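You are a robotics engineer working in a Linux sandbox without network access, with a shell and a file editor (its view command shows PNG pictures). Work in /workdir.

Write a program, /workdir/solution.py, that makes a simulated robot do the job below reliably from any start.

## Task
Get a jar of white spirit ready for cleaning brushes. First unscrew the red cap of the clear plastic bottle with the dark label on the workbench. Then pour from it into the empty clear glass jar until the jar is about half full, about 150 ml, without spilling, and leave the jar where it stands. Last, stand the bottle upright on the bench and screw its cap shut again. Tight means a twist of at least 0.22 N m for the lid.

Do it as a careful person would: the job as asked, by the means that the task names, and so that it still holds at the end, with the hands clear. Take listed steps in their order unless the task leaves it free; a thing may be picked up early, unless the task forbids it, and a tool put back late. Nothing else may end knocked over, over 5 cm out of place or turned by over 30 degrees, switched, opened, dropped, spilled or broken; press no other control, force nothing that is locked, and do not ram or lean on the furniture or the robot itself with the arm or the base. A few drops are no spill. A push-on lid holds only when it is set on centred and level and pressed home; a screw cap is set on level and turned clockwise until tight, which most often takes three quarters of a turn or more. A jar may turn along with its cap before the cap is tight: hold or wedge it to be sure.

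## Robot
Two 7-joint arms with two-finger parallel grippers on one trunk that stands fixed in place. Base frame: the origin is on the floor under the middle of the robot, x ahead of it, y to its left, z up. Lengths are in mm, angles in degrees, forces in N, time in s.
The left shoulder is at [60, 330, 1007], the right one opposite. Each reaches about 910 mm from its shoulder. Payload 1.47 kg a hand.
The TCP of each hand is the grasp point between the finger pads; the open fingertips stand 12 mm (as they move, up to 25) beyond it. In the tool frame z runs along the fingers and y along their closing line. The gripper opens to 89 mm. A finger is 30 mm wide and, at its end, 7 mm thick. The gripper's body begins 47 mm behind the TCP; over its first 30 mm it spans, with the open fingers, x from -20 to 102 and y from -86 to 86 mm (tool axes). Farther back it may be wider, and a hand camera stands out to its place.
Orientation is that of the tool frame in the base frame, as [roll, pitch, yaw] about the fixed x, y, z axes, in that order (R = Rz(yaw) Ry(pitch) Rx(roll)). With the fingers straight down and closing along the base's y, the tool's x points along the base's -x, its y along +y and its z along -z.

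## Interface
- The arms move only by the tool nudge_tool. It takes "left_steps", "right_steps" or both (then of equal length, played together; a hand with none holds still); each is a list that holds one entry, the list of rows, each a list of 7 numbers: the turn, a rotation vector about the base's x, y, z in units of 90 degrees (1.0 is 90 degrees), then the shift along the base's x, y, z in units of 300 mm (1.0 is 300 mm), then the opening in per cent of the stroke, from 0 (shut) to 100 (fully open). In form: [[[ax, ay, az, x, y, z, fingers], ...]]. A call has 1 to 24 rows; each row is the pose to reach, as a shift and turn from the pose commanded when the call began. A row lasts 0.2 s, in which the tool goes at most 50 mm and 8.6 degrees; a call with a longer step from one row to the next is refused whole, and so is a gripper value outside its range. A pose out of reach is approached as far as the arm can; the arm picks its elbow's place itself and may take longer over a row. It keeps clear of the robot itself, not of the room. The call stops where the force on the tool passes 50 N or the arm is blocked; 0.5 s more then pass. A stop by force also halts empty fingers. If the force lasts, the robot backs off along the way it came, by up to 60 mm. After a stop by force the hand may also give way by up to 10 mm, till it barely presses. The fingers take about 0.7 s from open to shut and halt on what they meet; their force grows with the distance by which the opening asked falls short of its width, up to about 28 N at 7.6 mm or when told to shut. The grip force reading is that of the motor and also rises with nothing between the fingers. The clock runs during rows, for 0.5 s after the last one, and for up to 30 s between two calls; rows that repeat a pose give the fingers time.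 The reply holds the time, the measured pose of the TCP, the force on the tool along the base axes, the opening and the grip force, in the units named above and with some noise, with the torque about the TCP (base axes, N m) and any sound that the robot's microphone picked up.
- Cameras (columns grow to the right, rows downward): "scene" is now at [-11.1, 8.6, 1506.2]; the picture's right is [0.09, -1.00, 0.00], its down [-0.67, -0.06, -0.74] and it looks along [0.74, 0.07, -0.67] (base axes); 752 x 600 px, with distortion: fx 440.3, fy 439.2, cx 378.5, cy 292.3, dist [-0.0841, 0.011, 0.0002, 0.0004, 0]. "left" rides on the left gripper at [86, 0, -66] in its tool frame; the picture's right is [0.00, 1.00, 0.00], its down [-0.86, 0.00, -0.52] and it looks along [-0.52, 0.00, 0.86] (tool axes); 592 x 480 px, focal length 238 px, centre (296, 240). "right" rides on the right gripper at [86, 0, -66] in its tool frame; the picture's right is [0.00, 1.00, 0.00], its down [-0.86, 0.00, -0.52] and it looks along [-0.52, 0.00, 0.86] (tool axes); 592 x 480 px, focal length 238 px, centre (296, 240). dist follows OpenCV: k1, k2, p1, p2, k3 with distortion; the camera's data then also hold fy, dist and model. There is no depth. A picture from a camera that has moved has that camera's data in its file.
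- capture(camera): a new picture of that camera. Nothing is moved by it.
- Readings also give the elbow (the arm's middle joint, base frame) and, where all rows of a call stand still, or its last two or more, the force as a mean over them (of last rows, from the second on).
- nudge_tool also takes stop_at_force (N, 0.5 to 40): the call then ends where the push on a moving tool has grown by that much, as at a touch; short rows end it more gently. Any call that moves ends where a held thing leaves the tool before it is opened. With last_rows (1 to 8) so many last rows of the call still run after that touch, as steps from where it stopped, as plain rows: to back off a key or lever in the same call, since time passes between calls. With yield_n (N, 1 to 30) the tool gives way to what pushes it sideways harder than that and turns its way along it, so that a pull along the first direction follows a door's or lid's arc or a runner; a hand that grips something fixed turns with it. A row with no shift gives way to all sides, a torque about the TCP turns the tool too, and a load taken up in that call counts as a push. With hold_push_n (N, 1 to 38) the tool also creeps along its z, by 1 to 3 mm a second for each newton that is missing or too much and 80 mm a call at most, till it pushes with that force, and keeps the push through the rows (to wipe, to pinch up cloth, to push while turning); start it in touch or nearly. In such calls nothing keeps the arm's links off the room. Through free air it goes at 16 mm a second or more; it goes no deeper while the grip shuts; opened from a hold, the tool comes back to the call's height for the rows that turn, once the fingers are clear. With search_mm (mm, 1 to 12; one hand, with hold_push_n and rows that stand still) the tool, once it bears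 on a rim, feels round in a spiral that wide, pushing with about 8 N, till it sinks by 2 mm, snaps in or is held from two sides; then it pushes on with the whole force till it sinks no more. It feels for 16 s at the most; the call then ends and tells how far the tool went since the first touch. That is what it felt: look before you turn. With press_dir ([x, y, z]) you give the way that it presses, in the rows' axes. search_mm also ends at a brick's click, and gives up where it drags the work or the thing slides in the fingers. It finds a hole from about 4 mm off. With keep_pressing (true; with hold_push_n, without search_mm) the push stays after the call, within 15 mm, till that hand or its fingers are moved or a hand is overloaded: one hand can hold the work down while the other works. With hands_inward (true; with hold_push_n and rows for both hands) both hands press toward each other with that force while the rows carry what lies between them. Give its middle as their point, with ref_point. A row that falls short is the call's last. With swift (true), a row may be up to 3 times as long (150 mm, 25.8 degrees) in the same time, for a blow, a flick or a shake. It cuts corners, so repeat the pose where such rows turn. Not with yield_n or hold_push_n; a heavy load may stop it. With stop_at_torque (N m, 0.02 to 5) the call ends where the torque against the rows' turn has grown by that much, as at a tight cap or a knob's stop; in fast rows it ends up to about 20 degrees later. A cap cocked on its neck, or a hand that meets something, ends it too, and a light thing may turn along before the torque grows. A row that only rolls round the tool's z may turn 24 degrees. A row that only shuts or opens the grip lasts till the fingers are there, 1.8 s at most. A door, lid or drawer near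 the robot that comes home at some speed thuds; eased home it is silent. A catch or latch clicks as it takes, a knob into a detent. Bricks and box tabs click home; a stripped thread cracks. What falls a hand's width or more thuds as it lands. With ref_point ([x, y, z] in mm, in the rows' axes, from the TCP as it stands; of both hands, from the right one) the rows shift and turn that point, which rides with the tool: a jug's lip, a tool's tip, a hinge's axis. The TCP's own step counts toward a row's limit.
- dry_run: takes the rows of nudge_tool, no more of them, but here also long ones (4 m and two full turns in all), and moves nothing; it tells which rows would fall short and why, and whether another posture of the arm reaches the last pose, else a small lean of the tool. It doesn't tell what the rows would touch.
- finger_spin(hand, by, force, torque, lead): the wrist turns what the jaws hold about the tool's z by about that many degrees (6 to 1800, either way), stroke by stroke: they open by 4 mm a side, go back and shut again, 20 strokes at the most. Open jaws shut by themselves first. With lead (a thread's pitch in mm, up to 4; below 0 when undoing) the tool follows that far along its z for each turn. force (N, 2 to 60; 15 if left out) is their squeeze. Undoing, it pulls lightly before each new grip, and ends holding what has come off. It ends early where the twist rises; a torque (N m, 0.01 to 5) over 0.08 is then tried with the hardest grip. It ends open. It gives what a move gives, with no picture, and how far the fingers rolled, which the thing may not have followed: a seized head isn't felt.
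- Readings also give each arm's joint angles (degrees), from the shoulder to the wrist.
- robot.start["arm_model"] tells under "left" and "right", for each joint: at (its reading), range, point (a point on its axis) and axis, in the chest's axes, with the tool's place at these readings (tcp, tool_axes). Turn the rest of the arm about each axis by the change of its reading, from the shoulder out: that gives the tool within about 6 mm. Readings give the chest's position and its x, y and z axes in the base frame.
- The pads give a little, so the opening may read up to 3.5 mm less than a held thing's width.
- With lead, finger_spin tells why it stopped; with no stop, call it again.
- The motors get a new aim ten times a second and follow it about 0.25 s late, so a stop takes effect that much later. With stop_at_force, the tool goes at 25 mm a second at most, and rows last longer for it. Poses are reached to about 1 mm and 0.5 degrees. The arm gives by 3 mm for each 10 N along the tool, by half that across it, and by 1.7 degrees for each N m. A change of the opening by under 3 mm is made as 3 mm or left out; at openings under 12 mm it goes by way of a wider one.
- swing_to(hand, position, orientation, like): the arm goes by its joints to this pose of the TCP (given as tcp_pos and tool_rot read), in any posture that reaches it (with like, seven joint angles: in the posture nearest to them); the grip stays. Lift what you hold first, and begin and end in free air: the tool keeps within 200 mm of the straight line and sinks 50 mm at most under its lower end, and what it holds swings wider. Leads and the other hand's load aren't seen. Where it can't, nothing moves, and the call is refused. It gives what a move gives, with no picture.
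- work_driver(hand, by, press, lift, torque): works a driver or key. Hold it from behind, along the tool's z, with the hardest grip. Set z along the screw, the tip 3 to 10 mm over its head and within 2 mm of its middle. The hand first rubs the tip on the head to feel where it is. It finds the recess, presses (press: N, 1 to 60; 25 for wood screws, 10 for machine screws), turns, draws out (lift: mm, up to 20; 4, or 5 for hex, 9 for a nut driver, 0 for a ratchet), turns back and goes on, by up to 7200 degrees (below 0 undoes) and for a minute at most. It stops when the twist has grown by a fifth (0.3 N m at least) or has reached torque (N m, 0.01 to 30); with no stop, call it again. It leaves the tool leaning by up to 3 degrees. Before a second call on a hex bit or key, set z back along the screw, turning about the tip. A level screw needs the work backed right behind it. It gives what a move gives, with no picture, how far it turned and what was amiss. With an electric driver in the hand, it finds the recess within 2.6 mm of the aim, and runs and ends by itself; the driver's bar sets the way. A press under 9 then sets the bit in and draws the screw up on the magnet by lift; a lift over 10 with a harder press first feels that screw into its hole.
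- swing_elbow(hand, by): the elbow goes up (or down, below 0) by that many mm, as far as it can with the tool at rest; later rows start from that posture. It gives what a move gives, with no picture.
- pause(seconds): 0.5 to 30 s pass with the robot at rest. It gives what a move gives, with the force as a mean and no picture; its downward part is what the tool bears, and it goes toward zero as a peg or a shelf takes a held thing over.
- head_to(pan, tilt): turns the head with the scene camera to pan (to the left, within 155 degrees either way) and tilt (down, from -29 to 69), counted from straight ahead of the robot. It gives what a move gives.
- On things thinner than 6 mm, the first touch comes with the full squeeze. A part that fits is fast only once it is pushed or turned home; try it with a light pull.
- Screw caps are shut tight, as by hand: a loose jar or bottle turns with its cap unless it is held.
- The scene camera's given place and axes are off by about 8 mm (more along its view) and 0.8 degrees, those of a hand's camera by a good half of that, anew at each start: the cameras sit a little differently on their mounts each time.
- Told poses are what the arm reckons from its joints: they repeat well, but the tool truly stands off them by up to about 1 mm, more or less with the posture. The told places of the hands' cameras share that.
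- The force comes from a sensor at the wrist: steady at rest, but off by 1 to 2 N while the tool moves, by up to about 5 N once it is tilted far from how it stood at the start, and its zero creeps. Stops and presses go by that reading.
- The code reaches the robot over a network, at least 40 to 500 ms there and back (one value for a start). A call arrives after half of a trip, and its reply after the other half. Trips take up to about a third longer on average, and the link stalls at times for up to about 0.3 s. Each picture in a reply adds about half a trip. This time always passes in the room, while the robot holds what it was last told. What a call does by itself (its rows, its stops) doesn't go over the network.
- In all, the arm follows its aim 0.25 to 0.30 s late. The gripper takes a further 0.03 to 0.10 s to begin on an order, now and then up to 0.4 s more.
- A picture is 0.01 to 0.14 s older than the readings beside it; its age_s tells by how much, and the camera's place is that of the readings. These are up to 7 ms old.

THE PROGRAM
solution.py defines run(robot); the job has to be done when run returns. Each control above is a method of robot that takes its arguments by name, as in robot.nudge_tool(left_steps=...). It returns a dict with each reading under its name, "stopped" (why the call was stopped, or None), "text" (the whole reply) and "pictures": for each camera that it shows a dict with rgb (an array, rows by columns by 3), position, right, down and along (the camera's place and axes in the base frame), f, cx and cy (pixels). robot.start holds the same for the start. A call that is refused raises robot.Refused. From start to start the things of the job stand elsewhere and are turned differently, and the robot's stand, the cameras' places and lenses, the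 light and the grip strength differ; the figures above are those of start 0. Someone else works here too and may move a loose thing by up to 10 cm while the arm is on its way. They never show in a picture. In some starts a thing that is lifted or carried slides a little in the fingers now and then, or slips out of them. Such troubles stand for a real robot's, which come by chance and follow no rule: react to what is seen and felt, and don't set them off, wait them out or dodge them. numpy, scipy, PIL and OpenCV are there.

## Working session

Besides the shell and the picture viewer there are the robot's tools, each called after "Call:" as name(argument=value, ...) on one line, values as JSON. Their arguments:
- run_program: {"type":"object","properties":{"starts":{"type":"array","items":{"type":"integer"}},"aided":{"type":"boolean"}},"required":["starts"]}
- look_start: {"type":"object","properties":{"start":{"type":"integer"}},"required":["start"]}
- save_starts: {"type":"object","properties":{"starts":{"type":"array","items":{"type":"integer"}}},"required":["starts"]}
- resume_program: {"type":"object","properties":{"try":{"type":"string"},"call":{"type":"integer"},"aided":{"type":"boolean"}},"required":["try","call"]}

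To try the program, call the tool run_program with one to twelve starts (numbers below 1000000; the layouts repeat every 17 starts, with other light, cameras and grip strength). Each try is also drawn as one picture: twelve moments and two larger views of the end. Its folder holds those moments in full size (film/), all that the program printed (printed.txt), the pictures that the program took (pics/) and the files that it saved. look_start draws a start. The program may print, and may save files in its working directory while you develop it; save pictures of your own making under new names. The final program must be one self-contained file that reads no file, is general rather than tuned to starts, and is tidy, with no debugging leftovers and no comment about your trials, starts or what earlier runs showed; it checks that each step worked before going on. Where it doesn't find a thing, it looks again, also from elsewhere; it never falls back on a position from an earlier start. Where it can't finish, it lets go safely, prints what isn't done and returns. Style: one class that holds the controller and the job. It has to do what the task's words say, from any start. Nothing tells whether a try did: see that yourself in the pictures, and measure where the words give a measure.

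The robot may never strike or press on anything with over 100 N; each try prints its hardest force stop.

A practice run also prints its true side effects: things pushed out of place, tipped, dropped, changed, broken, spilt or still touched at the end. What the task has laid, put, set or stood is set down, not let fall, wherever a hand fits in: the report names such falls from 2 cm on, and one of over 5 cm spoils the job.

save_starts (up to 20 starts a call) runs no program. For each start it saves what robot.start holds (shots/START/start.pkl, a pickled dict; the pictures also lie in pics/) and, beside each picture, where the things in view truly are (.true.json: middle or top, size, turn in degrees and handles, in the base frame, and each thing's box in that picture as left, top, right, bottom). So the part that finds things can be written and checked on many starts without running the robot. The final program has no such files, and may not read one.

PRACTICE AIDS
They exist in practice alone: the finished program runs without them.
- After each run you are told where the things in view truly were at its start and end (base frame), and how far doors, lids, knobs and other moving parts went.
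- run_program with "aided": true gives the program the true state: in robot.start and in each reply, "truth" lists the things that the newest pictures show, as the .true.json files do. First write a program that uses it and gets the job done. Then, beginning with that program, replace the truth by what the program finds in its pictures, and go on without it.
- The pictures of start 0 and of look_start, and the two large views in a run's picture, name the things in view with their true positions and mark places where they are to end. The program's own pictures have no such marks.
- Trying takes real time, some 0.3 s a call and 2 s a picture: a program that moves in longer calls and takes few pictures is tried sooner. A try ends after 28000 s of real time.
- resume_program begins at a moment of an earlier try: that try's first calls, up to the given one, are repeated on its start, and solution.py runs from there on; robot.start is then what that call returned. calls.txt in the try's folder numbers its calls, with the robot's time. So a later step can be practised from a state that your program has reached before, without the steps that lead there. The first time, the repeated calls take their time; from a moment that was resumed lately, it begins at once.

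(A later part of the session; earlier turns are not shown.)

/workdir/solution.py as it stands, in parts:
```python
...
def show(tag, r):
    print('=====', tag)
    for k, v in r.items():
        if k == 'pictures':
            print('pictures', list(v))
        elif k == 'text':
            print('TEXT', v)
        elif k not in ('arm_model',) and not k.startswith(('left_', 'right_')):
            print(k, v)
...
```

View /workdir/runs/002_start0/film.png

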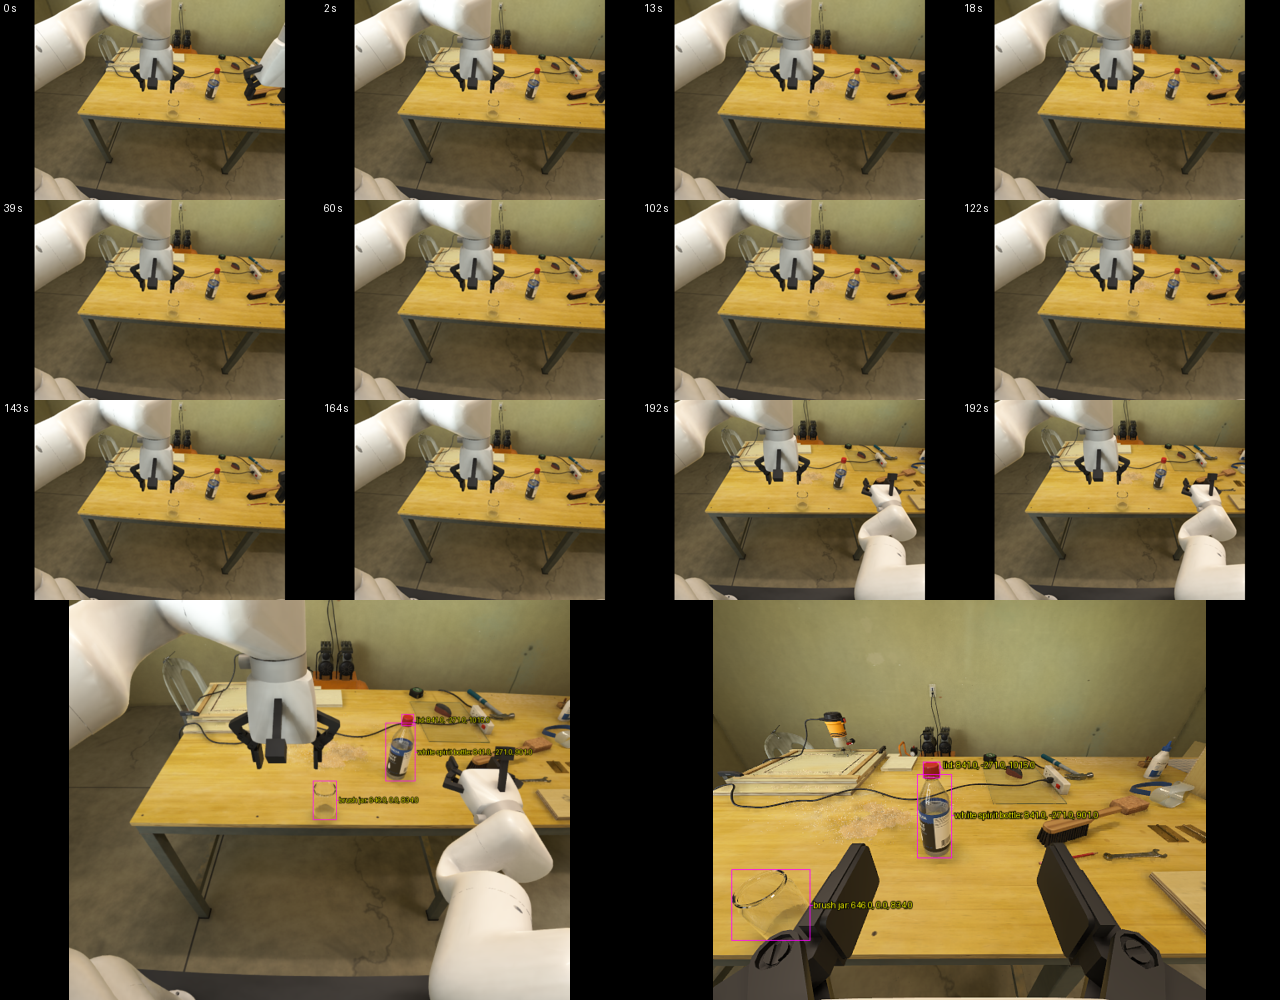

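```bash
cd /workdir; mkdir -p dev; python3 -c "
from PIL import Image
a=Image.open('runs/002_start0/pics/034_right.png')
M=Image.new('RGB',(1300,780))
M.paste(a.crop((220,180,320,310)).resize((600,780),Image.LANCZOS),(0,0))
M.paste(a.crop((10,310,126,440)).resize((696,780),Image.LANCZOS),(600,0))
M.save('/tmp/a.png')"
cat > dev/kin.py <<'EOF'
import numpy as np, pickle
from scipy.spatial.transform import Rotation as Rot
def rot(axis, a):
    x,y,z=axis; c,s=np.cos(a),np.sin(a); t=1-c
    return np.array([[t*x*x+c,t*x*y-s*z,t*x*z+s*y],[t*x*y+s*z,t*y*y+c,t*y*z-s*x],[t*x*z-s*y,t*y*z+s*x,t*z*z+c]])
class Arm:
    def __init__(s,start,hand):
        m=start['arm_model'][hand]; o=np.array(start['chest position'])
        s.at=np.radians(m['at']); s.ax=np.array(m['axis']); s.ax/=np.linalg.norm(s.ax,axis=1)[:,None]
        s.pt=np.array(m['point'])+o; s.tcp=np.array(m['tcp'])+o; s.R=np.array(m['tool_axes']).T; s.rng=np.radians(m['range'])
    def fk(s,q):
        R=np.eye(3); t=np.zeros(3); A=[];P=[]
        for i in range(7):
            A.append(R@s.ax[i]); P.append(R@s.pt[i]+t)
            r=rot(s.ax[i],q[i]-s.at[i]); t=t+R@(s.pt[i]-r@s.pt[i]); R=R@r
        return R@s.tcp+t, R@s.R, np.array(A), np.array(P)
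    def ik(s,p,R,q0,it=60,pull=0.0,rest=None):
        q=np.array(q0,float)
        for k in range(it):
            t,Rq,A,P=s.fk(q)
            e=np.r_[(p-t)/300,Rot.from_matrix(R@Rq.T).as_rotvec()]
            if np.linalg.norm(e)<1e-3 and not pull: break
            J=np.vstack([np.cross(A,t-P).T/300,A.T])
            Ji=J.T@np.linalg.inv(J@J.T+1e-3*np.eye(6))
            dq=Ji@e
            if pull: dq+=pull*(np.eye(7)-Ji@J)@(rest-q)
            dq*=min(1,0.4/max(1e-9,np.abs(dq).max()))
            q=np.clip(q+dq,s.rng[:,0],s.rng[:,1])
        return q,np.linalg.norm(e)
def side(az,roll=0):
    z=np.array([np.cos(np.radians(az)),np.sin(np.radians(az)),0]); x=np.array([0,0,1.]); 
    return rot(z,np.radians(roll))@np.c_[x,np.cross(z,x),z]
if __name__=='__main__':
    np.set_printoptions(precision=0,suppress=True,linewidth=200)
    st=pickle.load(open('shots/0/start.pkl','rb'))
    a=Arm(st,'right')
    print(a.fk(np.radians([-48.2, -59.6, 51.0, 160.1, 159.8, 35.9, -120.4]))[0])
    for h in ('right','left'):
        t,R,A,P=Arm(st,h).fk(np.zeros(7)); print(t,R.round(2),A.round(2),P,sep='\n')
    rng=np.random.default_rng(0)
    for p,az in [((841,-271,900),0),((600,-330,900),0),((640,150,900),25),((800,189,920),15)]:
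        print(p,az); S=[]
        for k in range(150):
            q,e=a.ik(np.array(p),side(az),rng.uniform(a.rng[:,0],a.rng[:,1]))
            if e<2e-3: S.append(np.r_[np.degrees(q),a.fk(q)[3][3],a.fk(q)[3][4]])
        S=np.array(S); S=S[(S[:,9]>1000)&(S[:,5]>0)]
        print(S[np.argsort(S[:,8])][::max(1,len(S)//14)])
EOF
python3 dev/kin.py
```

```text
[ 500. -330. 1100.]
[ -41. -330. 1889.]
[[-1.  0.  0.]
 [-0. -1.  0.]
 [ 0.  0.  1.]]
[[ 0.  0.  1.]
 [-0.  1.  0.]
 [-0. -0.  1.]
 [-0.  1. -0.]
 [-0.  0.  1.]
 [-0.  1. -0.]
 [ 0.  0.  1.]]
[[  60. -330. 1007.]
 [  60. -330. 1007.]
 [  60. -330. 1300.]
 [ 113. -330. 1300.]
 [  35. -330. 1643.]
 [  35. -330. 1643.]
 [ -41. -330. 1739.]]
[ -41.  330. 1889.]
[[-1. -0.  0.]
 [ 0. -1.  0.]
 [ 0.  0.  1.]]
[[ 0.  0. -1.]
 [-0.  1.  0.]
 [-0.  0. -1.]
 [ 0.  1. -0.]
 [-0. -0. -1.]
 [ 0.  1. -0.]
 [-0. -0. -1.]]
[[  60.  330. 1007.]
 [  60.  330. 1007.]
 [  60.  330. 1300.]
 [ 113.  330. 1300.]
 [  35.  330. 1642.]
 [  35.  330. 1642.]
 [ -41.  330. 1739.]]
(841, -271, 900) 0
[[ -45.   81.   71.   91.  169.   46.  117.  301. -503. 1036.  594. -338.  935.]
 [ 137.  -75. -115.   91.  171.   47.  124.  304. -491. 1064.  594. -334.  943.]
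 [ 138.  -72. -117.   91.  172.   47.  127.  305. -485. 1073.  594. -332.  945.]
 [ 140.  -69. -120.   91.  173.   48.  130.  307. -477. 1086.  594. -329.  949.]
 [ -39.   68.   58.   91.  174.   48.  132.  307. -473. 1092.  594. -328.  951.]
 [   2.   46.    4.   91. -173.   48.  172.  307. -317. 1174.  594. -281.  975.]
 [   6.   46.   -0.   91. -172.   47.  175.  306. -305. 1174.  594. -278.  976.]
 [   6.   46.   -0.   91. -172.   47.  175.  306. -305. 1174.  594. -278.  976.]
 [   6.   46.   -0.   91. -172.   47.  175.  306. -305. 1174.  594. -278.  976.]
 [   6.   46.   -0.   91. -172.   47.  175.  306. -305. 1174.  594. -278.  976.]
 [  19.   47.  -17.   91. -169.   46. -175.  301. -262. 1169.  594. -264.  976.]
 [  19.   47.  -17.   91. -169.   46. -175.  301. -262. 1169.  594. -264.  976.]
 [  19.   47.  -17.   91. -169.   46. -175.  301. -262. 1169.  594. -264.  976.]
 [  19.   47.  -17.   91. -169.   46. -175.  301. -262. 1169.  594. -264.  976.]
 [  19.   47.  -17.   91. -169.   46. -175.  301. -262. 1169.  594. -264.  976.]
 [  27.   50.  -26.   90. -168.   45. -169.  297. -236. 1161.  594. -256.  975.]
 [-149.  -51.  149.   90. -167.   44. -165.  295. -223. 1155.  594. -252.  974.]
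 [  36.   55.  -39.   90. -166.   43. -160.  291. -201. 1143.  594. -245.  971.]
 [  37.   55.  -40.   90. -165.   42. -159.  291. -198. 1142.  594. -243.  971.]
 [-128.  -73.  116.   88. -161.   36. -134.  274. -133. 1070.  594. -217.  953.]
 [  53.   76.  -67.   87. -161.   35. -131.  272. -127. 1058.  594. -213.  950.]
 [  56.   83.  -73.   86. -161.   33. -122.  266. -116. 1027.  594. -206.  940.]]
(600, -330, 900) 0
[[ -91.   82.   73.  146.  159.   57.  110.  104. -623. 1035.  353. -401.  926.]
 [ -88.   70.   73.  147.  161.   61.  121.  121. -608. 1095.  353. -395.  939.]
 [  95.  -61. -108.  148.  162.   63.  128.  133. -590. 1133.  353. -390.  947.]
 [ 101.  -46. -111.  148.  166.   67.  142.  153. -538. 1198.  353. -377.  960.]
 [ -75.   40.   67.  149.  168.   69.  147.  159. -514. 1219.  353. -371.  964.]
 [ -71.   35.   65.  149.  170.   70.  152.  164. -490. 1236.  353. -365.  967.]
 [  71.   34.  -64.  149. -170.   70. -153.  165. -175. 1238.  353. -296.  968.]
 [-103.  -42.  112.  149. -167.   68. -145.  156. -135. 1210.  353. -287.  962.]
 [  78.   45.  -69.  149. -166.   68. -143.  153. -123. 1200.  353. -284.  960.]
 [  83.   56.  -71.  148. -164.   65. -133.  139.  -85. 1156.  353. -274.  952.]
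 [ -96.  -59.  108.  148. -163.   64. -130.  136.  -77. 1144.  353. -272.  949.]
 [  87.   69.  -73.  147. -161.   61. -122.  123.  -54. 1100.  353. -265.  940.]]
(640, 150, 900) 25
[[ -12.   82.   72.  102.  175.   64.  111.  357. -342. 1031.  446.  -19.  927.]
 [ -12.   82.   72.  102.  175.   64.  111.  357. -342. 1031.  446.  -19.  927.]
 [ -12.   82.   72.  102.  175.   64.  111.  357. -342. 1031.  446.  -19.  927.]
 [  -3.   64.   58.  102. -175.   64.  128.  338. -301. 1111.  442.   -9.  947.]
 [  10.   51.   41.  101. -167.   62.  142.  304. -253. 1160.  436.    4.  960.]
 [-168.  -50. -142.  101. -166.   61.  144.  299. -246. 1165.  435.    5.  962.]
 [-167.  -49. -143.  101. -166.   61.  145.  296. -244. 1166.  435.    6.  962.]
 [-147.  -43. -167.  100. -159.   56.  158.  251. -191. 1188.  428.   20.  971.]
 [-140.  -42. -175.   99. -157.   55.  162.  237. -175. 1190.  426.   25.  972.]
 [-140.  -42. -175.   99. -157.   55.  162.  237. -175. 1190.  426.   25.  972.]
 [-140.  -42. -175.   99. -157.   55.  162.  236. -175. 1190.  426.   25.  972.]
 [  61.   44.  -20.   98. -151.   48.  175.  191. -129. 1183.  419.   40.  976.]
 [-105.  -50.  143.   96. -148.   43. -175.  156.  -96. 1164.  414.   52.  976.]
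 [  75.   50.  -37.   96. -148.   43. -175.  156.  -96. 1164.  414.   52.  976.]
 [  75.   50.  -37.   96. -148.   43. -175.  156.  -96. 1164.  414.   52.  976.]
 [  75.   50.  -37.   96. -148.   43. -175.  156.  -96. 1164.  414.   52.  976.]
 [  75.   50.  -37.   96. -148.   43. -175.  156.  -96. 1164.  414.   52.  976.]
 [  75.   50.  -37.   96. -148.   43. -175.  156.  -96. 1164.  414.   52.  976.]
 [  81.   54.  -45.   95. -146.   40. -169.  138.  -79. 1148.  410.   59.  975.]
 [ -90.  -65.  120.   93. -144.   32. -156.  105.  -52. 1105.  403.   74.  969.]
 [  94.   74.  -68.   91. -144.   27. -145.   87.  -40. 1068.  398.   85.  962.]]
(800, 189, 920) 15Traceback (most recent call last):
  File "/workdir/dev/kin.py", line 46, in <module>
    S=np.array(S); S=S[(S[:,9]>1000)&(S[:,5]>0)]
                        ~^^^^^
IndexError: too many indices for array: array is 1-dimensional, but 2 were indexed
```

View /tmp/a.png

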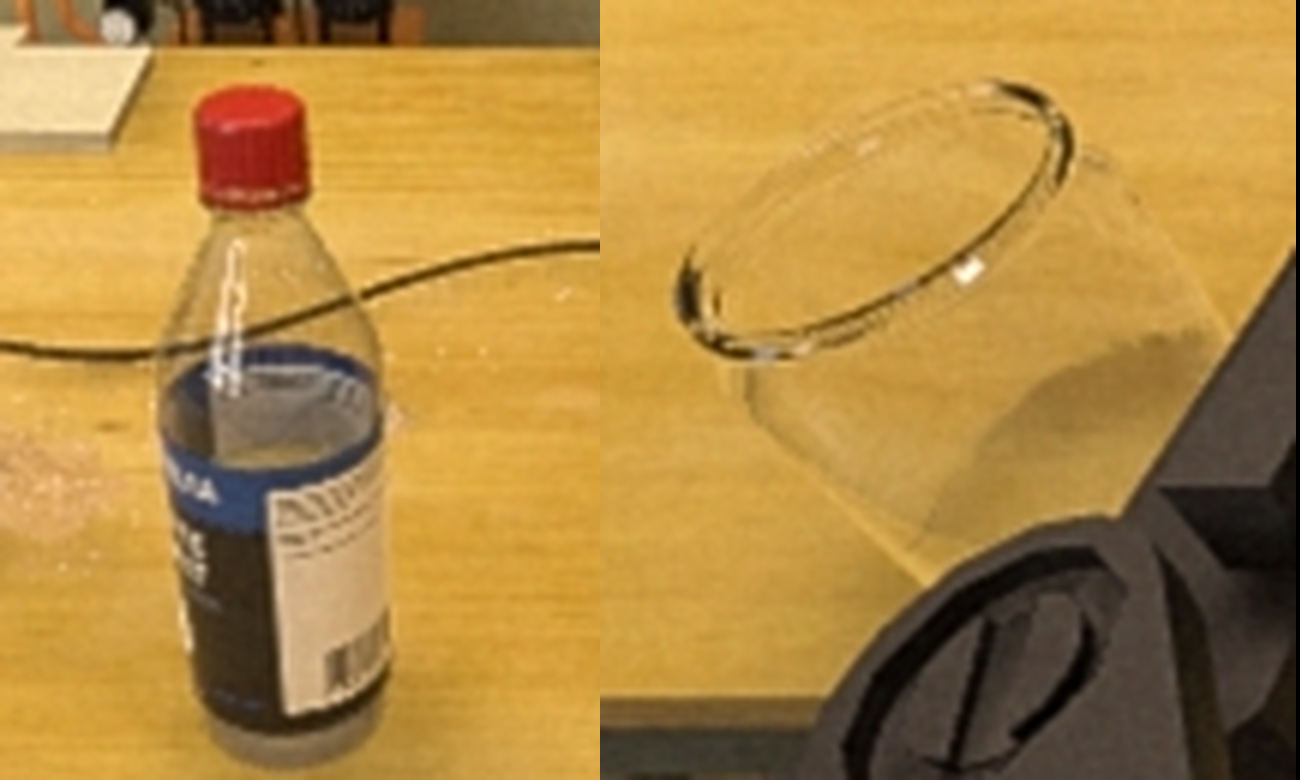

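```bash
cd /workdir; cat > dev/k2.py <<'EOF'
import sys; sys.path.insert(0,'dev')
from kin import *
np.set_printoptions(precision=0,suppress=True,linewidth=200)
st=pickle.load(open('shots/0/start.pkl','rb'))
a=Arm(st,'right')
rng=np.random.default_rng(0)
for p,az in [((841,-271,905),0),((600,-330,905),0),((640,150,905),25),((640,150,905),45),((700,100,920),15),((817,28,905),50)]:
    print(p,az); S=[]
    for k in range(120):
        q0=rng.uniform(a.rng[:,0],a.rng[:,1]); q0[4]*=0.7; q0[1]=abs(q0[1]); q0[0]*=.5; q0[2]*=.5
        q,e=a.ik(np.array(p),side(az),q0)
        if e<2e-3: S.append(np.r_[np.degrees(q),a.fk(q)[3][3],a.fk(q)[3][4]])
    S=np.array(S); S=S[(S[:,9]>1000)&(abs(S[:,4])<140)&(S[:,1]>0)]
    print(S[np.argsort(S[:,8])][::max(1,len(S)//8)])
EOF
python3 dev/k2.py
python3 - <<'EOF'
import pickle,numpy as np,cv2
# bench outline per layout from the scene picture
tiles=[]
for i in range(17):
    d=pickle.load(open(f'/workdir/shots/{i}/start.pkl','rb')); p=d['pictures']['scene']
    X,Y=np.meshgrid(np.arange(1300,400,-3.),np.arange(800,-900,-3.),indexing='ij')
    P=np.stack([X,Y,np.full_like(X,780)],-1).reshape(-1,3)
    R=np.array([p['right'],p['down'],p['along']]); C=(P-p['position'])@R.T
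    uv,_=cv2.projectPoints(C,np.zeros(3),np.zeros(3),np.array([[p['f'],0,p['cx']],[0,p['fy'],p['cy']],[0,0,1]]),p['dist'])
    uv=uv.reshape(*X.shape,2).astype(np.float32)
    t=cv2.remap(p['rgb'],uv[...,0],uv[...,1],cv2.INTER_LINEAR).copy()
    for x in range(500,1300,100): cv2.line(t,(0,(1300-x)//3),(566,(1300-x)//3),(0,0,255) if x!=600 else (255,0,0),1)
    for y in range(-800,800,200): cv2.line(t,((800-y)//3,0),((800-y)//3,300),(0,0,255) if y else (255,0,0),1)
    cv2.putText(t,str(i),(5,20),0,.7,(255,255,255),2)
    tiles.append(t)
tiles.append(tiles[0]*0)
M=np.vstack([np.hstack(tiles[i:i+3]) for i in range(0,18,3)])
cv2.imwrite('/tmp/a.png',M[...,::-1])
EOF
```

```text
(841, -271, 905) 0
[[ -20.   78.   50.   81.   -5.  -59.  -46.  350. -393. 1033.  594. -216.  852.]
 [ -15.   73.   38.   81.   -2.  -59.  -35.  352. -372. 1051.  594. -227.  843.]
 [ -10.   71.   30.   81.    1.  -59.  -28.  352. -356. 1061.  594. -235.  838.]
 [  -5.   68.   20.   81.    3.  -59.  -20.  351. -336. 1070.  594. -245.  834.]
 [   8.   66.   -1.   82.    8.  -58.   -3.  347. -293. 1077.  594. -266.  829.]
 [  12.   66.   -9.   82.   10.  -57.    3.  345. -277. 1076.  594. -274.  829.]
 [  24.   70.  -29.   83.   14.  -55.   20.  336. -235. 1064.  594. -296.  833.]
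 [  28.   73.  -37.   84.   16.  -54.   27.  332. -219. 1055.  594. -305.  837.]
 [  37.   82.  -56.   85.   18.  -51.   46.  320. -186. 1021.  594. -326.  852.]]
(600, -330, 905) 0
[[ -58.   79.   62.  142.  -18.  -86.  -64.  254. -553. 1041.  353. -262.  872.]
 [ -46.   63.   49.  141.  -13.  -90.  -44.  280. -501. 1111.  353. -277.  850.]
 [ -41.   58.   44.  141.  -12.  -92.  -37.  287. -480. 1128.  353. -284.  845.]
 [ -39.   57.   42.  141.  -11.  -92.  -35.  289. -472. 1134.  353. -286.  843.]
 [ -29.   51.   31.  140.   -8.  -93.  -24.  297. -431. 1157.  353. -299.  836.]
 [ -19.   48.   21.  140.   -5.  -94.  -15.  302. -396. 1168.  353. -310.  832.]
 [ -12.   46.   13.  140.   -3.  -95.   -9.  304. -370. 1174.  353. -318.  830.]
 [  20.   48.  -21.  140.    5.  -94.   16.  301. -263. 1168.  353. -350.  832.]
 [  24.   49.  -25.  140.    6.  -94.   19.  300. -248. 1164.  353. -355.  833.]
 [  37.   55.  -39.  140.   10.  -92.   32.  291. -197. 1140.  353. -371.  841.]
 [  52.   70.  -55.  142.   16.  -88.   53.  270. -132. 1081.  353. -391.  859.]]
(640, 150, 905) 25
[[  16.   82.   58.   83.    3.  -71.  -58.  330. -204. 1022.  389.  104.  864.]
 [  18.   79.   54.   83.    5.  -71.  -54.  327. -199. 1030.  390.  102.  861.]
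 [  24.   73.   41.   83.   11.  -70.  -43.  313. -180. 1055.  394.   93.  850.]
 [  31.   68.   28.   84.   16.  -68.  -33.  296. -161. 1072.  399.   84.  842.]
 [  36.   66.   20.   85.   20.  -67.  -27.  283. -147. 1080.  402.   77.  837.]
 [  39.   65.   15.   85.   22.  -66.  -23.  275. -139. 1084.  404.   73.  835.]
 [  44.   64.    7.   86.   24.  -64.  -17.  262. -127. 1088.  407.   66.  833.]
 [  54.   64.   -9.   87.   29.  -60.   -6.  234. -103. 1089.  413.   53.  830.]
 [  58.   65.  -15.   88.   30.  -59.   -2.  224.  -94. 1087.  415.   48.  829.]
 [  71.   70.  -36.   91.   34.  -52.   15.  182.  -65. 1068.  425.   28.  832.]
 [  78.   75.  -47.   92.   35.  -48.   26.  159.  -52. 1049.  430.   16.  837.]]
(640, 150, 905) 45
[[  -3.   87.   67.   96.  -19.  -52.  -59.  356. -296. 1003.  419.   22.  866.]
 [   3.   78.   54.   95.  -19.  -55.  -44.  351. -273. 1039.  428.   13.  851.]
 [   9.   72.   43.   94.  -18.  -57.  -32.  341. -250. 1063.  437.    4.  841.]
 [  13.   68.   36.   93.  -17.  -59.  -25.  334. -235. 1075.  442.   -1.  836.]
 [  23.   64.   19.   92.  -14.  -61.  -11.  314. -201. 1093.  455.  -14.  831.]
 [  29.   62.   11.   91.  -12.  -62.   -4.  303. -183. 1097.  462.  -21.  829.]
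 [  40.   62.   -5.   91.   -8.  -64.    9.  281. -152. 1098.  473.  -33.  830.]
 [  41.   62.   -7.   91.   -8.  -64.   10.  278. -149. 1098.  475.  -34.  830.]
 [  49.   64.  -19.   90.   -5.  -64.   19.  261. -128. 1092.  483.  -42.  833.]
 [  56.   67.  -30.   90.   -2.  -65.   28.  244. -108. 1081.  491.  -50.  838.]
 [  71.   81.  -59.   91.    7.  -64.   55.  199.  -67. 1026.  510.  -69.  862.]]
(700, 100, 920) 15
[[  15.   85.   64.   72.    5.  -70.  -65.  332. -208. 1008.  444.  102.  888.]
 [  25.   73.   37.   73.   19.  -67.  -45.  312. -178. 1051.  448.   88.  867.]
 [  31.   70.   26.   74.   25.  -65.  -37.  300. -163. 1064.  450.   80.  860.]
 [  39.   67.    9.   76.   32.  -61.  -26.  279. -140. 1075.  453.   69.  852.]
 [  48.   66.   -5.   78.   37.  -57.  -17.  259. -120. 1078.  456.   58.  848.]
 [  53.   67.  -13.   79.   40.  -55.  -11.  245. -107. 1076.  458.   51.  846.]
 [  76.   58.  -50.   88. -136.   32. -175.  162.  -81. 1134.  460.   42.  996.]
 [  76.   58.  -50.   88. -136.   32. -175.  162.  -81. 1134.  460.   42.  996.]
 [  77.   81.  -57.   87.   46.  -37.   27.  168.  -53. 1022.  471.    3.  852.]]
(817, 28, 905) 50
[[  -8.   73.   55.   63.  104.   22. -163.  353. -328. 1062.  641. -147.  978.]
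 [  -6.   70.   48.   63.  109.   26. -161.  350. -320. 1072.  640. -145.  977.]
 [  -5.   69.   46.   64.  111.   27. -161.  349. -316. 1077.  639. -145.  977.]
 [  -4.   69.   45.   64.  111.   27. -160.  349. -315. 1078.  639. -145.  977.]
 [  -2.   67.   40.   64.  114.   30. -159.  347. -308. 1084.  638. -144.  976.]
 [  -1.   66.   38.   64.  116.   31. -158.  346. -305. 1087.  637. -143.  976.]
 [  -0.   65.   35.   65.  117.   32. -158.  345. -301. 1090.  636. -143.  975.]
 [   2.   64.   31.   65.  120.   34. -156.  342. -293. 1095.  635. -141.  975.]
 [   8.   61.   20.   66.  125.   39. -153.  336. -275. 1104.  632. -139.  973.]
 [  10.   61.   16.   66.  128.   41. -151.  333. -267. 1107.  630. -138.  972.]
 [  16.   59.    5.   67.  133.   45. -148.  327. -248. 1111.  627. -135.  969.]]
```

View /tmp/a.png

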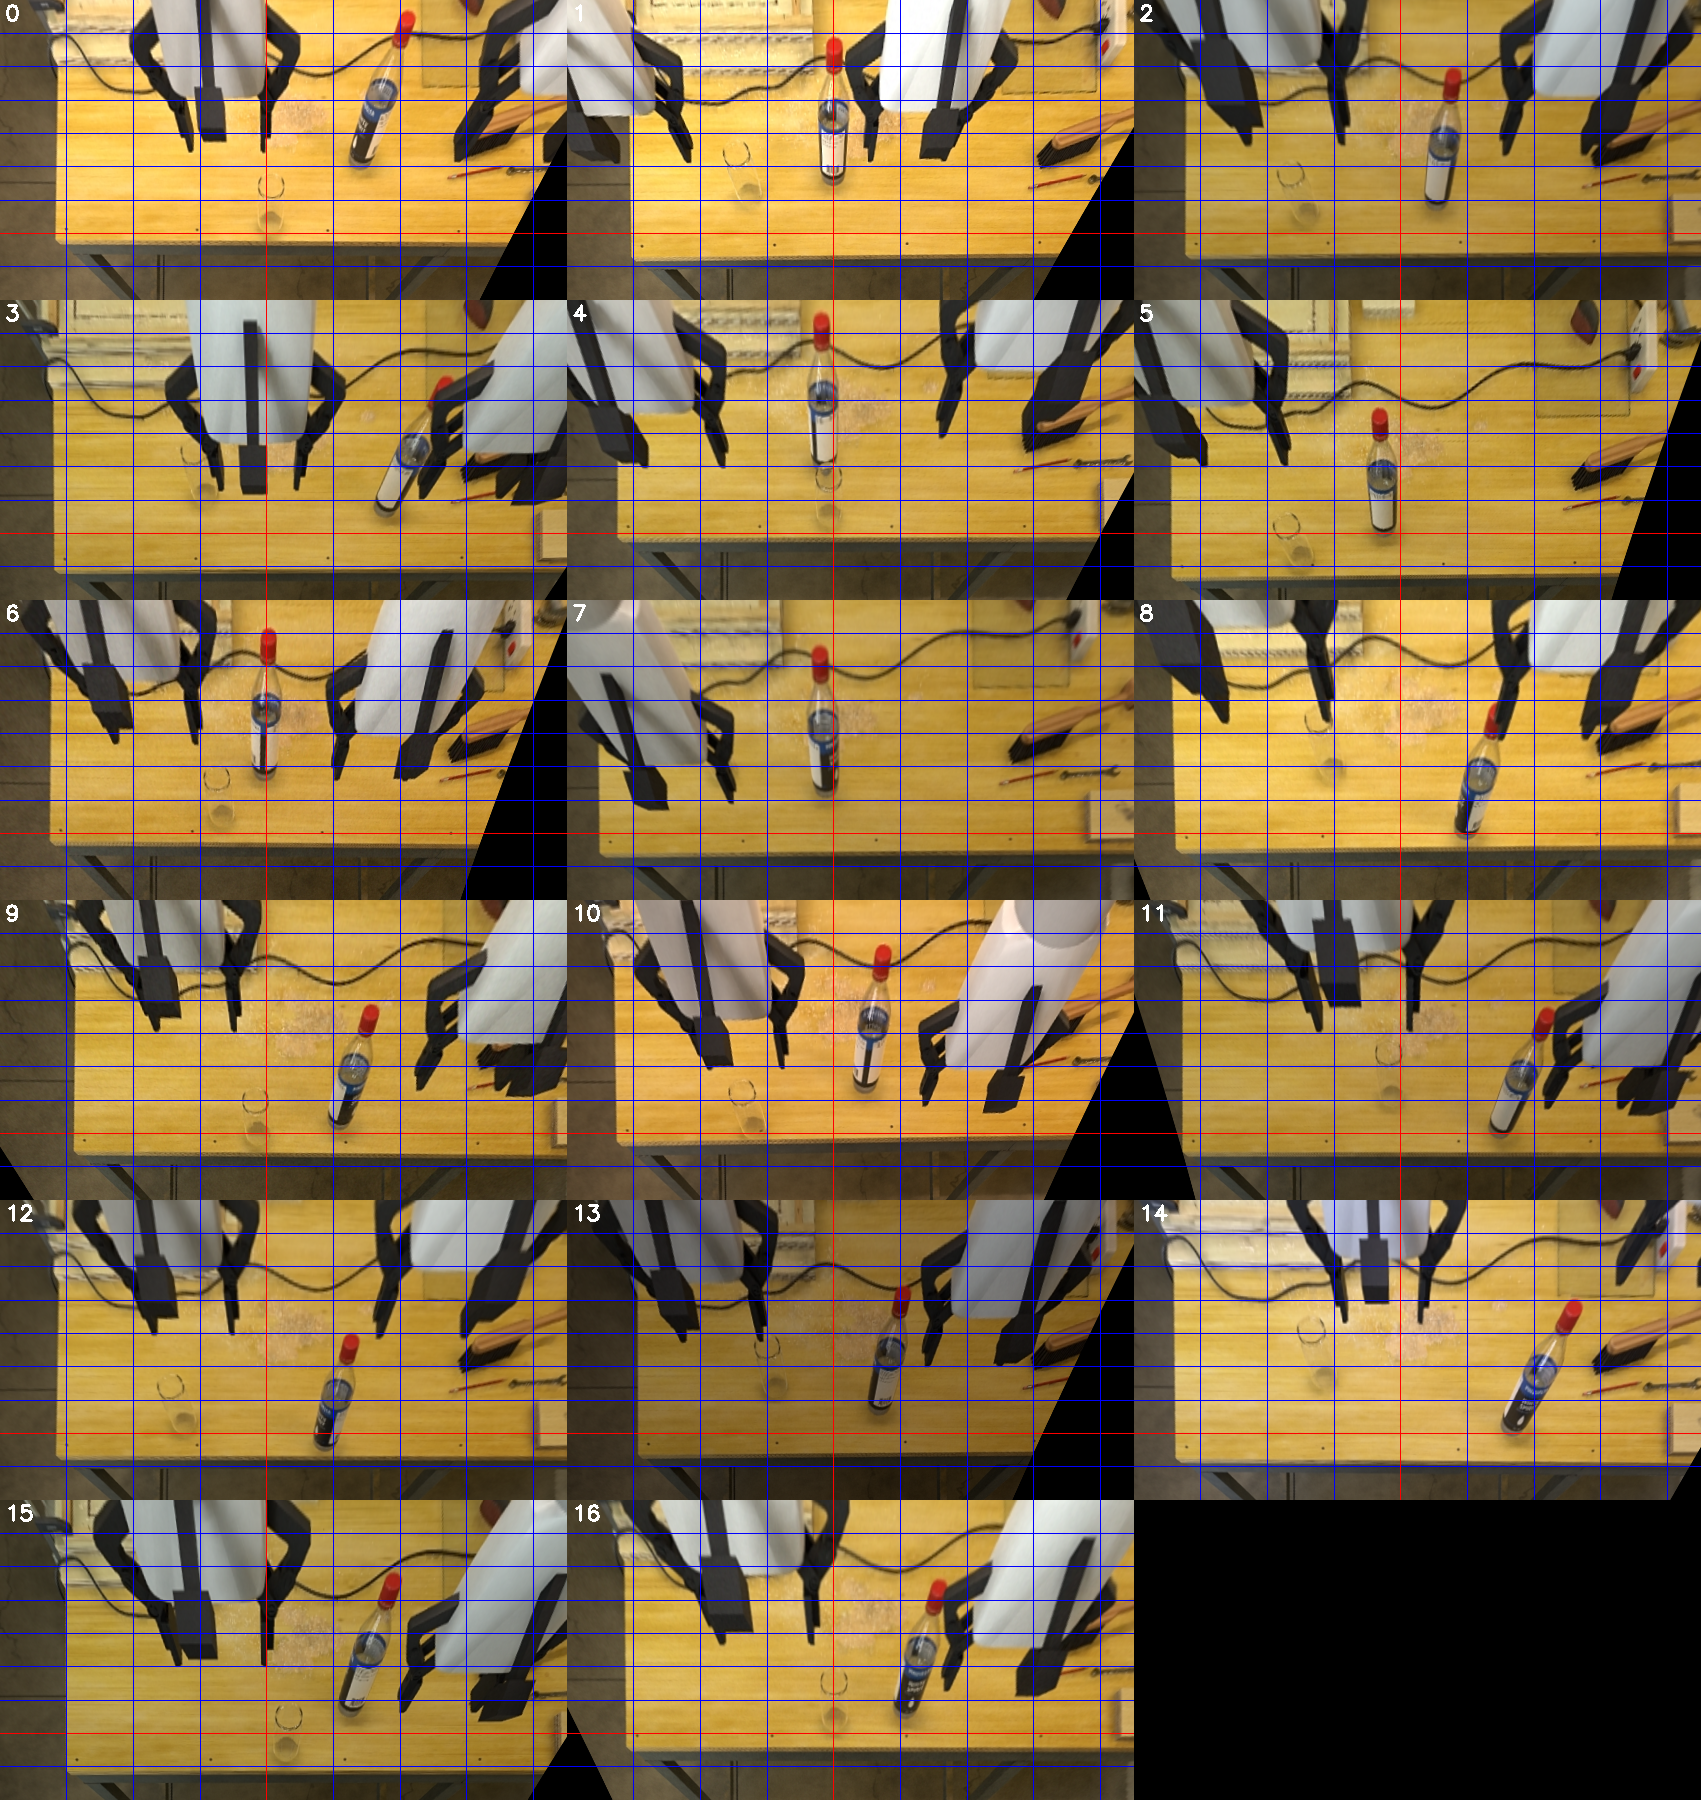

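```bash
cd /workdir; cat > dev/lib.py <<'EOF'
import numpy as np, pickle
from scipy.spatial.transform import Rotation as Rot
np.set_printoptions(precision=2, suppress=True, linewidth=200)
UP=np.array([0,0,1.])
def turn(axis, deg): return Rot.from_rotvec(np.radians(deg)*np.asarray(axis,float)).as_matrix()
def heading(az): return np.array([np.cos(np.radians(az)),np.sin(np.radians(az)),0.])
def side(az,pitch=0):
    z=heading(az); y=np.cross(z,UP); return turn(y,-pitch)@np.c_[UP,y,z]
def top(az):
    x=heading(az); return np.c_[x,np.cross(-UP,x),-UP]
class Dev:
    def __init__(s,robot):
        s.robot=robot; s.st=dict(robot.start); s.aim={}; s.grip={}
        for h in ('left','right'):
            s.aim[h]=s.pose(h); s.grip[h]=100 if s.st[h+'_finger_force']<3 and s.st[h+'_grip_width']>85 else 0
    def pose(s,h): return np.array(s.st[h+'_tcp_pos']),Rot.from_euler('xyz',s.st[h+'_tool_rot'],degrees=True).as_matrix()
    def call(s,name,h=None,**kw):
        r=getattr(s.robot,name)(**kw); s.st.update(r)
        if h:
            extra={k:v for k,v in r.items() if not k.startswith(('left_','right_','chest','head','right joints','left joints')) and k not in('text','pictures','truth','time','stopped')}
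            print(f"{r.get('time')} {name} {h} p={r[h+'_tcp_pos']} F={r[h+'_contact_force']} mF={r.get(h+'_mean force')} T={r[h+'_ft_torque']} w={r[h+'_grip_width']} ff={r[h+'_finger_force']} q={np.round(r[h+'_joint angles']).astype(int).tolist()}",r['stopped'] or '',extra or '')
        return r
    def truth(s,name):
        for t in s.st['truth']:
            if name in t['name']: return t
    def follow(s,h,poses,grip=None,**kw):
        if grip is not None: s.grip[h]=grip
        for i in range(0,len(poses),24):
            p0,R0=s.aim[h]
            rows=[[*map(float,Rot.from_matrix(R@R0.T).as_rotvec()/(np.pi/2)),*map(float,(p-p0)/300),float(s.grip[h])] for p,R in poses[i:i+24]]
            r=s.call('nudge_tool',h,**{h+'_steps':[rows]},**kw)
            if r['stopped'] or 'hold_push_n' in kw:
                s.aim[h]=s.pose(h); return r
            s.aim[h]=poses[i:i+24][-1]
        return r
    def move(s,h,p=None,R=None,v=200,w=40,grip=None,hold=0,**kw):
        p0,R0=s.aim[h]; p=p0 if p is None else np.asarray(p,float); R=R0 if R is None else R
        rv=Rot.from_matrix(R@R0.T).as_rotvec()
        n=max(1,int(np.ceil(max(np.linalg.norm(p-p0)/v,np.degrees(np.linalg.norm(rv))/w)/0.2)))
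        ps=[(p0+(p-p0)*t,Rot.from_rotvec(rv*t).as_matrix()@R0) for t in np.arange(1,n+1)/n]
        return s.follow(h,ps+[ps[-1]]*hold,grip,**kw)
    def swing(s,h,p,R,like=None):
        kw={'like':like} if like is not None else {}
        r=s.call('swing_to',h,hand=h,position=[float(v) for v in p],orientation=Rot.from_matrix(R).as_euler('xyz',degrees=True).tolist(),**kw); s.aim[h]=s.pose(h); return r
    def snap(s,c):
        r=s.call('capture',camera=c); return r['pictures'][c]
EOF
cat > dev/e1.py <<'EOF'
def run(robot):
    d=Dev(robot); B=np.array(d.truth('bottle')['centre']); J=np.array(d.truth('jar')['centre'])
    G=np.array([B[0],B[1],905.]); az=-40; z=heading(az)
    d.move('right',[400,-400,1200]); 
    d.swing('left',G-z*110+UP*100,side(az),like=[25,60,25,120,0,-80,20]); d.snap('left'); d.snap('scene')
    d.move('left',G-z*110); d.snap('left')
    d.move('left',G-z*50,v=100); d.snap('left')
    d.move('left',G,v=60,hold=3); d.snap('left')
    d.move('left',grip=0); d.call('pause','left',seconds=1); d.snap('left'); d.snap('scene')
    C=np.array([B[0],B[1],1016.])
    d.move('right',C+UP*70,top(180+20)); d.snap('right')
    d.move('right',C+UP*25,v=100); d.snap('right')
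    d.move('right',C,v=60,hold=3); d.snap('right')
    d.move('right',grip=0);d.call('pause','right',seconds=1); d.snap('right'); d.snap('scene')
    r=d.call('finger_spin','right',hand='right',by=-720,force=40,lead=-3); print(r['text'])
    d.aim['right']=d.pose('right'); d.snap('right'); d.snap('scene'); print(d.st['truth'])
EOF
cat dev/lib.py dev/e1.py > solution.py
```

```text
(no output)
```

Call:
run_program(starts=[12], aided=true)

```text
start 12: the program ran to its end; ended at 73 s after 27 calls; force stops 0; side effects: white spirit is still touched; white spirit/cap is still touched; picture: runs/003_start12/film.png
truly, at the start (base frame, mm): white spirit bottle middle [587.0, -164.0, 901.0], turned -155.0 degrees; brush jar middle [641.0, 259.0, 834.0], turned -128.0 degrees; lid middle [587.0, -164.0, 1015.0], turned -155.0 degrees
truly, at the end (base frame, mm): white spirit bottle middle [588.0, -164.0, 902.0], turned -155.0 degrees; brush jar middle [641.0, 259.0, 834.0], turned -128.0 degrees; lid middle [589.0, -164.0, 1024.0], turned -144.0 degrees
74.9 ff=27.8 q=[90, 92, -73, 105, 17, -57, 72]  
19.1 pause left p=[587.4, -164.4, 905.2] F=[-1.6, -0.3, 0.5] mF=[-1.69, -0.17, 0.68] T=[-0.03, 0.14, 0.06] w=74.9 ff=28.2 q=[90, 92, -73, 104, 17, -57, 72]  
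22.7 nudge_tool right p=[587.4, -164.4, 1086.6] F=[-0.3, 0.1, -0.4] mF=None T=[-0.02, -0.06, 0.0] w=88.9 ff=0.1 q=[147, -36, -102, 75, -35, 96, -161]  
24.7 nudge_tool right p=[586.2, -163.5, 1041.1] F=[-0.2, 0.1, 0.2] mF=None T=[-0.02, -0.04, 0.0] w=88.9 ff=0.0 q=[142, -37, -100, 84, -37, 89, -159]  
27.3 nudge_tool right p=[586.9, -163.7, 1016.1] F=[-0.2, -0.3, 0.0] mF=[-0.08, -0.08, 0.01] T=[0.03, -0.03, 0.0] w=88.9 ff=0.2 q=[141, -38, -101, 88, -37, 85, -158]  
29.4 nudge_tool right p=[587.3, -164.4, 1016.5] F=[0.4, -1.0, 0.6] mF=[0.12, -0.62, 0.43] T=[-0.04, -0.02, -0.02] w=33.9 ff=28.2 q=[141, -38, -101, 88, -37, 85, -159]  
31.3 pause right p=[587.2, -164.3, 1016.5] F=[0.4, -1.6, 0.8] mF=[0.37, -1.41, 0.64] T=[0.02, 0.02, 0.02] w=33.9 ff=28.5 q=[141, -38, -101, 88, -37, 85, -159]  
71.9 finger_spin right p=[587.7, -165.3, 1025.5] F=[0.1, 0.2, -0.3] mF=None T=[-0.02, 0.01, 0.0] w=33.9 ff=27.9 q=[141, -54, -84, 85, -55, 98, -161] it has come off its thread and is still held {'fingers rolled': -371.0, 'strokes': 4}
time: 71.9
left_tcp_pos: [587.3, -164.5, 905.0]
left_tool_rot: [-68.9, -90.0, -151.2]
left_contact_force: [-0.2, 0.3, 0.5]
left_ft_torque: [-0.02, 0.08, 0.02]
left_grip_width: 74.9
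left_finger_force: 27.7
left_joint angles: [90.4, 92.3, -73.4, 104.5, 17.1, -56.7, 71.2]
left_elbow: [107.9, 37.0, 979.9]
right_tcp_pos: [587.7, -165.3, 1025.5]
right_tool_rot: [180.0, 0.0, -149.3]
right_contact_force: [0.1, 0.2, -0.3]
right_ft_torque: [-0.02, 0.01, 0.0]
right_grip_width: 33.9
right_finger_force: 27.9
right_joint angles: [141.0, -54.4, -84.3, 84.6, -54.7, 97.7, -160.8]
right_elbow: [276.0, -438.1, 1181.9]
chest position: [-0.0, -0.1, 1007.1]
chest axes: [[1.0, 0.0, 0.0], [0.0, 1.0, 0.0], [0.0, 0.0, 1.0]]
head pan, tilt: [-5.0, 37.4]
fingers rolled: -371.0
strokes: 4
stopped: it has come off its thread and is still held
[{'name': 'white spirit bottle', 'centre': [588.0, -164.0, 902.0], 'size': [76.0, 76.0, 243.0], 'yaw': -155.0, 'tilt': 0, 'foot_top_z': [780.0, 1023.0]}, {'name': 'brush jar', 'centre': [641.0, 259.0, 834.0], 'size': [74.0, 74.0, 108.0], 'yaw': -128.0, 'tilt': 0, 'foot_top_z': [780.0, 888.0]}, {'name': 'lid', 'centre': [589.0, -164.0, 1024.0], 'size': [35.0, 35.0, 22.0], 'yaw': -144.0, 'tilt': 0, 'foot_top_z': [1013.0, 1035.0]}]
```

```bash
cd /workdir; head -8 runs/003_start12/printed.txt; cat runs/003_start12/calls.txt | tr '\n' ';'; ls runs/003_start12/pics/*.png; cat > dev/mont.py <<'EOF'
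import sys,glob
from PIL import Image, ImageDraw
def mont(files,out='/tmp/a.png',cols=3,scale=1.0,crop=None):
    ims=[Image.open(f).convert('RGB') for f in files]
    if crop: ims=[i.crop(crop) for i in ims]
    w=int(min(i.width for i in ims)*scale); h=int(min(i.height for i in ims)*scale)
    M=Image.new('RGB',(w*cols,h*((len(ims)+cols-1)//cols)))
    for k,(i,f) in enumerate(zip(ims,files)):
        i=i.resize((w,h),Image.LANCZOS); ImageDraw.Draw(i).text((3,3),f.split('/')[-1],fill=(0,255,255)); M.paste(i,(w*(k%cols),h*(k//cols)))
    M.save(out)
if __name__=='__main__':
    import argparse
    a=argparse.ArgumentParser(); a.add_argument('f',nargs='+'); a.add_argument('-o',default='/tmp/a.png'); a.add_argument('-c',type=int,default=3); a.add_argument('-s',type=float,default=1); a.add_argument('-k')
    a=a.parse_args(); mont(a.f,a.o,a.c,a.s,tuple(map(int,a.k.split(','))) if a.k else None)
EOF
python3 dev/mont.py $(ls runs/003_start12/pics/*.png | grep -v 000_ | head -12) -c 4 -s 0.8
```

```text
1.9 nudge_tool right p=[400.3, -399.8, 1200.6] F=[-0.2, 0.4, -0.2] mF=None T=[-0.04, -0.02, -0.01] w=88.9 ff=0.1 q=[69, -39, -45, 95, -28, 111, -161]  
7.5 swing_to left p=[502.2, -93.2, 1005.0] F=[-0.1, -0.2, 0.2] mF=None T=[-0.03, 0.08, 0.05] w=88.9 ff=0.0 q=[107, 78, -83, 135, 2, -68, 75]  
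10.0 nudge_tool left p=[503.5, -92.9, 905.0] F=[0.0, -0.2, 0.3] mF=None T=[-0.01, 0.1, 0.03] w=88.9 ff=0.0 q=[104, 90, -70, 130, 19, -69, 74]  
12.0 nudge_tool left p=[549.4, -132.0, 905.1] F=[-0.2, -0.1, 0.2] mF=None T=[-0.03, 0.09, 0.05] w=88.9 ff=0.2 q=[97, 90, -72, 117, 18, -63, 72]  
15.0 nudge_tool left p=[587.0, -164.0, 904.9] F=[-0.1, 0.0, 0.1] mF=[-0.08, -0.17, 0.3] T=[-0.03, 0.07, 0.03] w=88.9 ff=0.1 q=[90, 92, -73, 105, 17, -57, 72]  
17.2 nudge_tool left p=[587.4, -164.4, 905.2] F=[-1.6, -0.1, 0.6] mF=[-1.17, -0.09, 0.67] T=[-0.01, 0.15, 0.05] w=74.9 ff=27.8 q=[90, 92, -73, 105, 17, -57, 72]  
1 1.9 s nudge_tool;2 7.5 s swing_to;3 7.9 s capture;4 8.4 s capture;5 10.0 s nudge_tool;6 10.3 s capture;7 12.0 s nudge_tool;8 12.3 s capture;9 15.0 s nudge_tool;10 15.3 s capture;11 17.2 s nudge_tool;12 19.1 s pause;13 19.4 s capture;14 19.9 s capture;15 22.7 s nudge_tool;16 23.1 s capture;17 24.7 s nudge_tool;18 25.0 s capture;19 27.3 s nudge_tool;20 27.6 s capture;21 29.4 s nudge_tool;22 31.3 s pause;23 31.6 s capture;24 32.1 s capture;25 71.9 s finger_spin;26 72.2 s capture;27 72.7 s capture;runs/003_start12/pics/000_left.png
runs/003_start12/pics/000_right.png
runs/003_start12/pics/000_scene.png
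runs/003_start12/pics/004_left.png
runs/003_start12/pics/005_scene.png
runs/003_start12/pics/007_left.png
runs/003_start12/pics/009_left.png
runs/003_start12/pics/012_left.png
runs/003_start12/pics/015_left.png
runs/003_start12/pics/016_scene.png
runs/003_start12/pics/018_right.png
runs/003_start12/pics/020_right.png
runs/003_start12/pics/023_right.png
runs/003_start12/pics/027_right.png
runs/003_start12/pics/028_scene.png
runs/003_start12/pics/031_right.png
runs/003_start12/pics/032_scene.png
```

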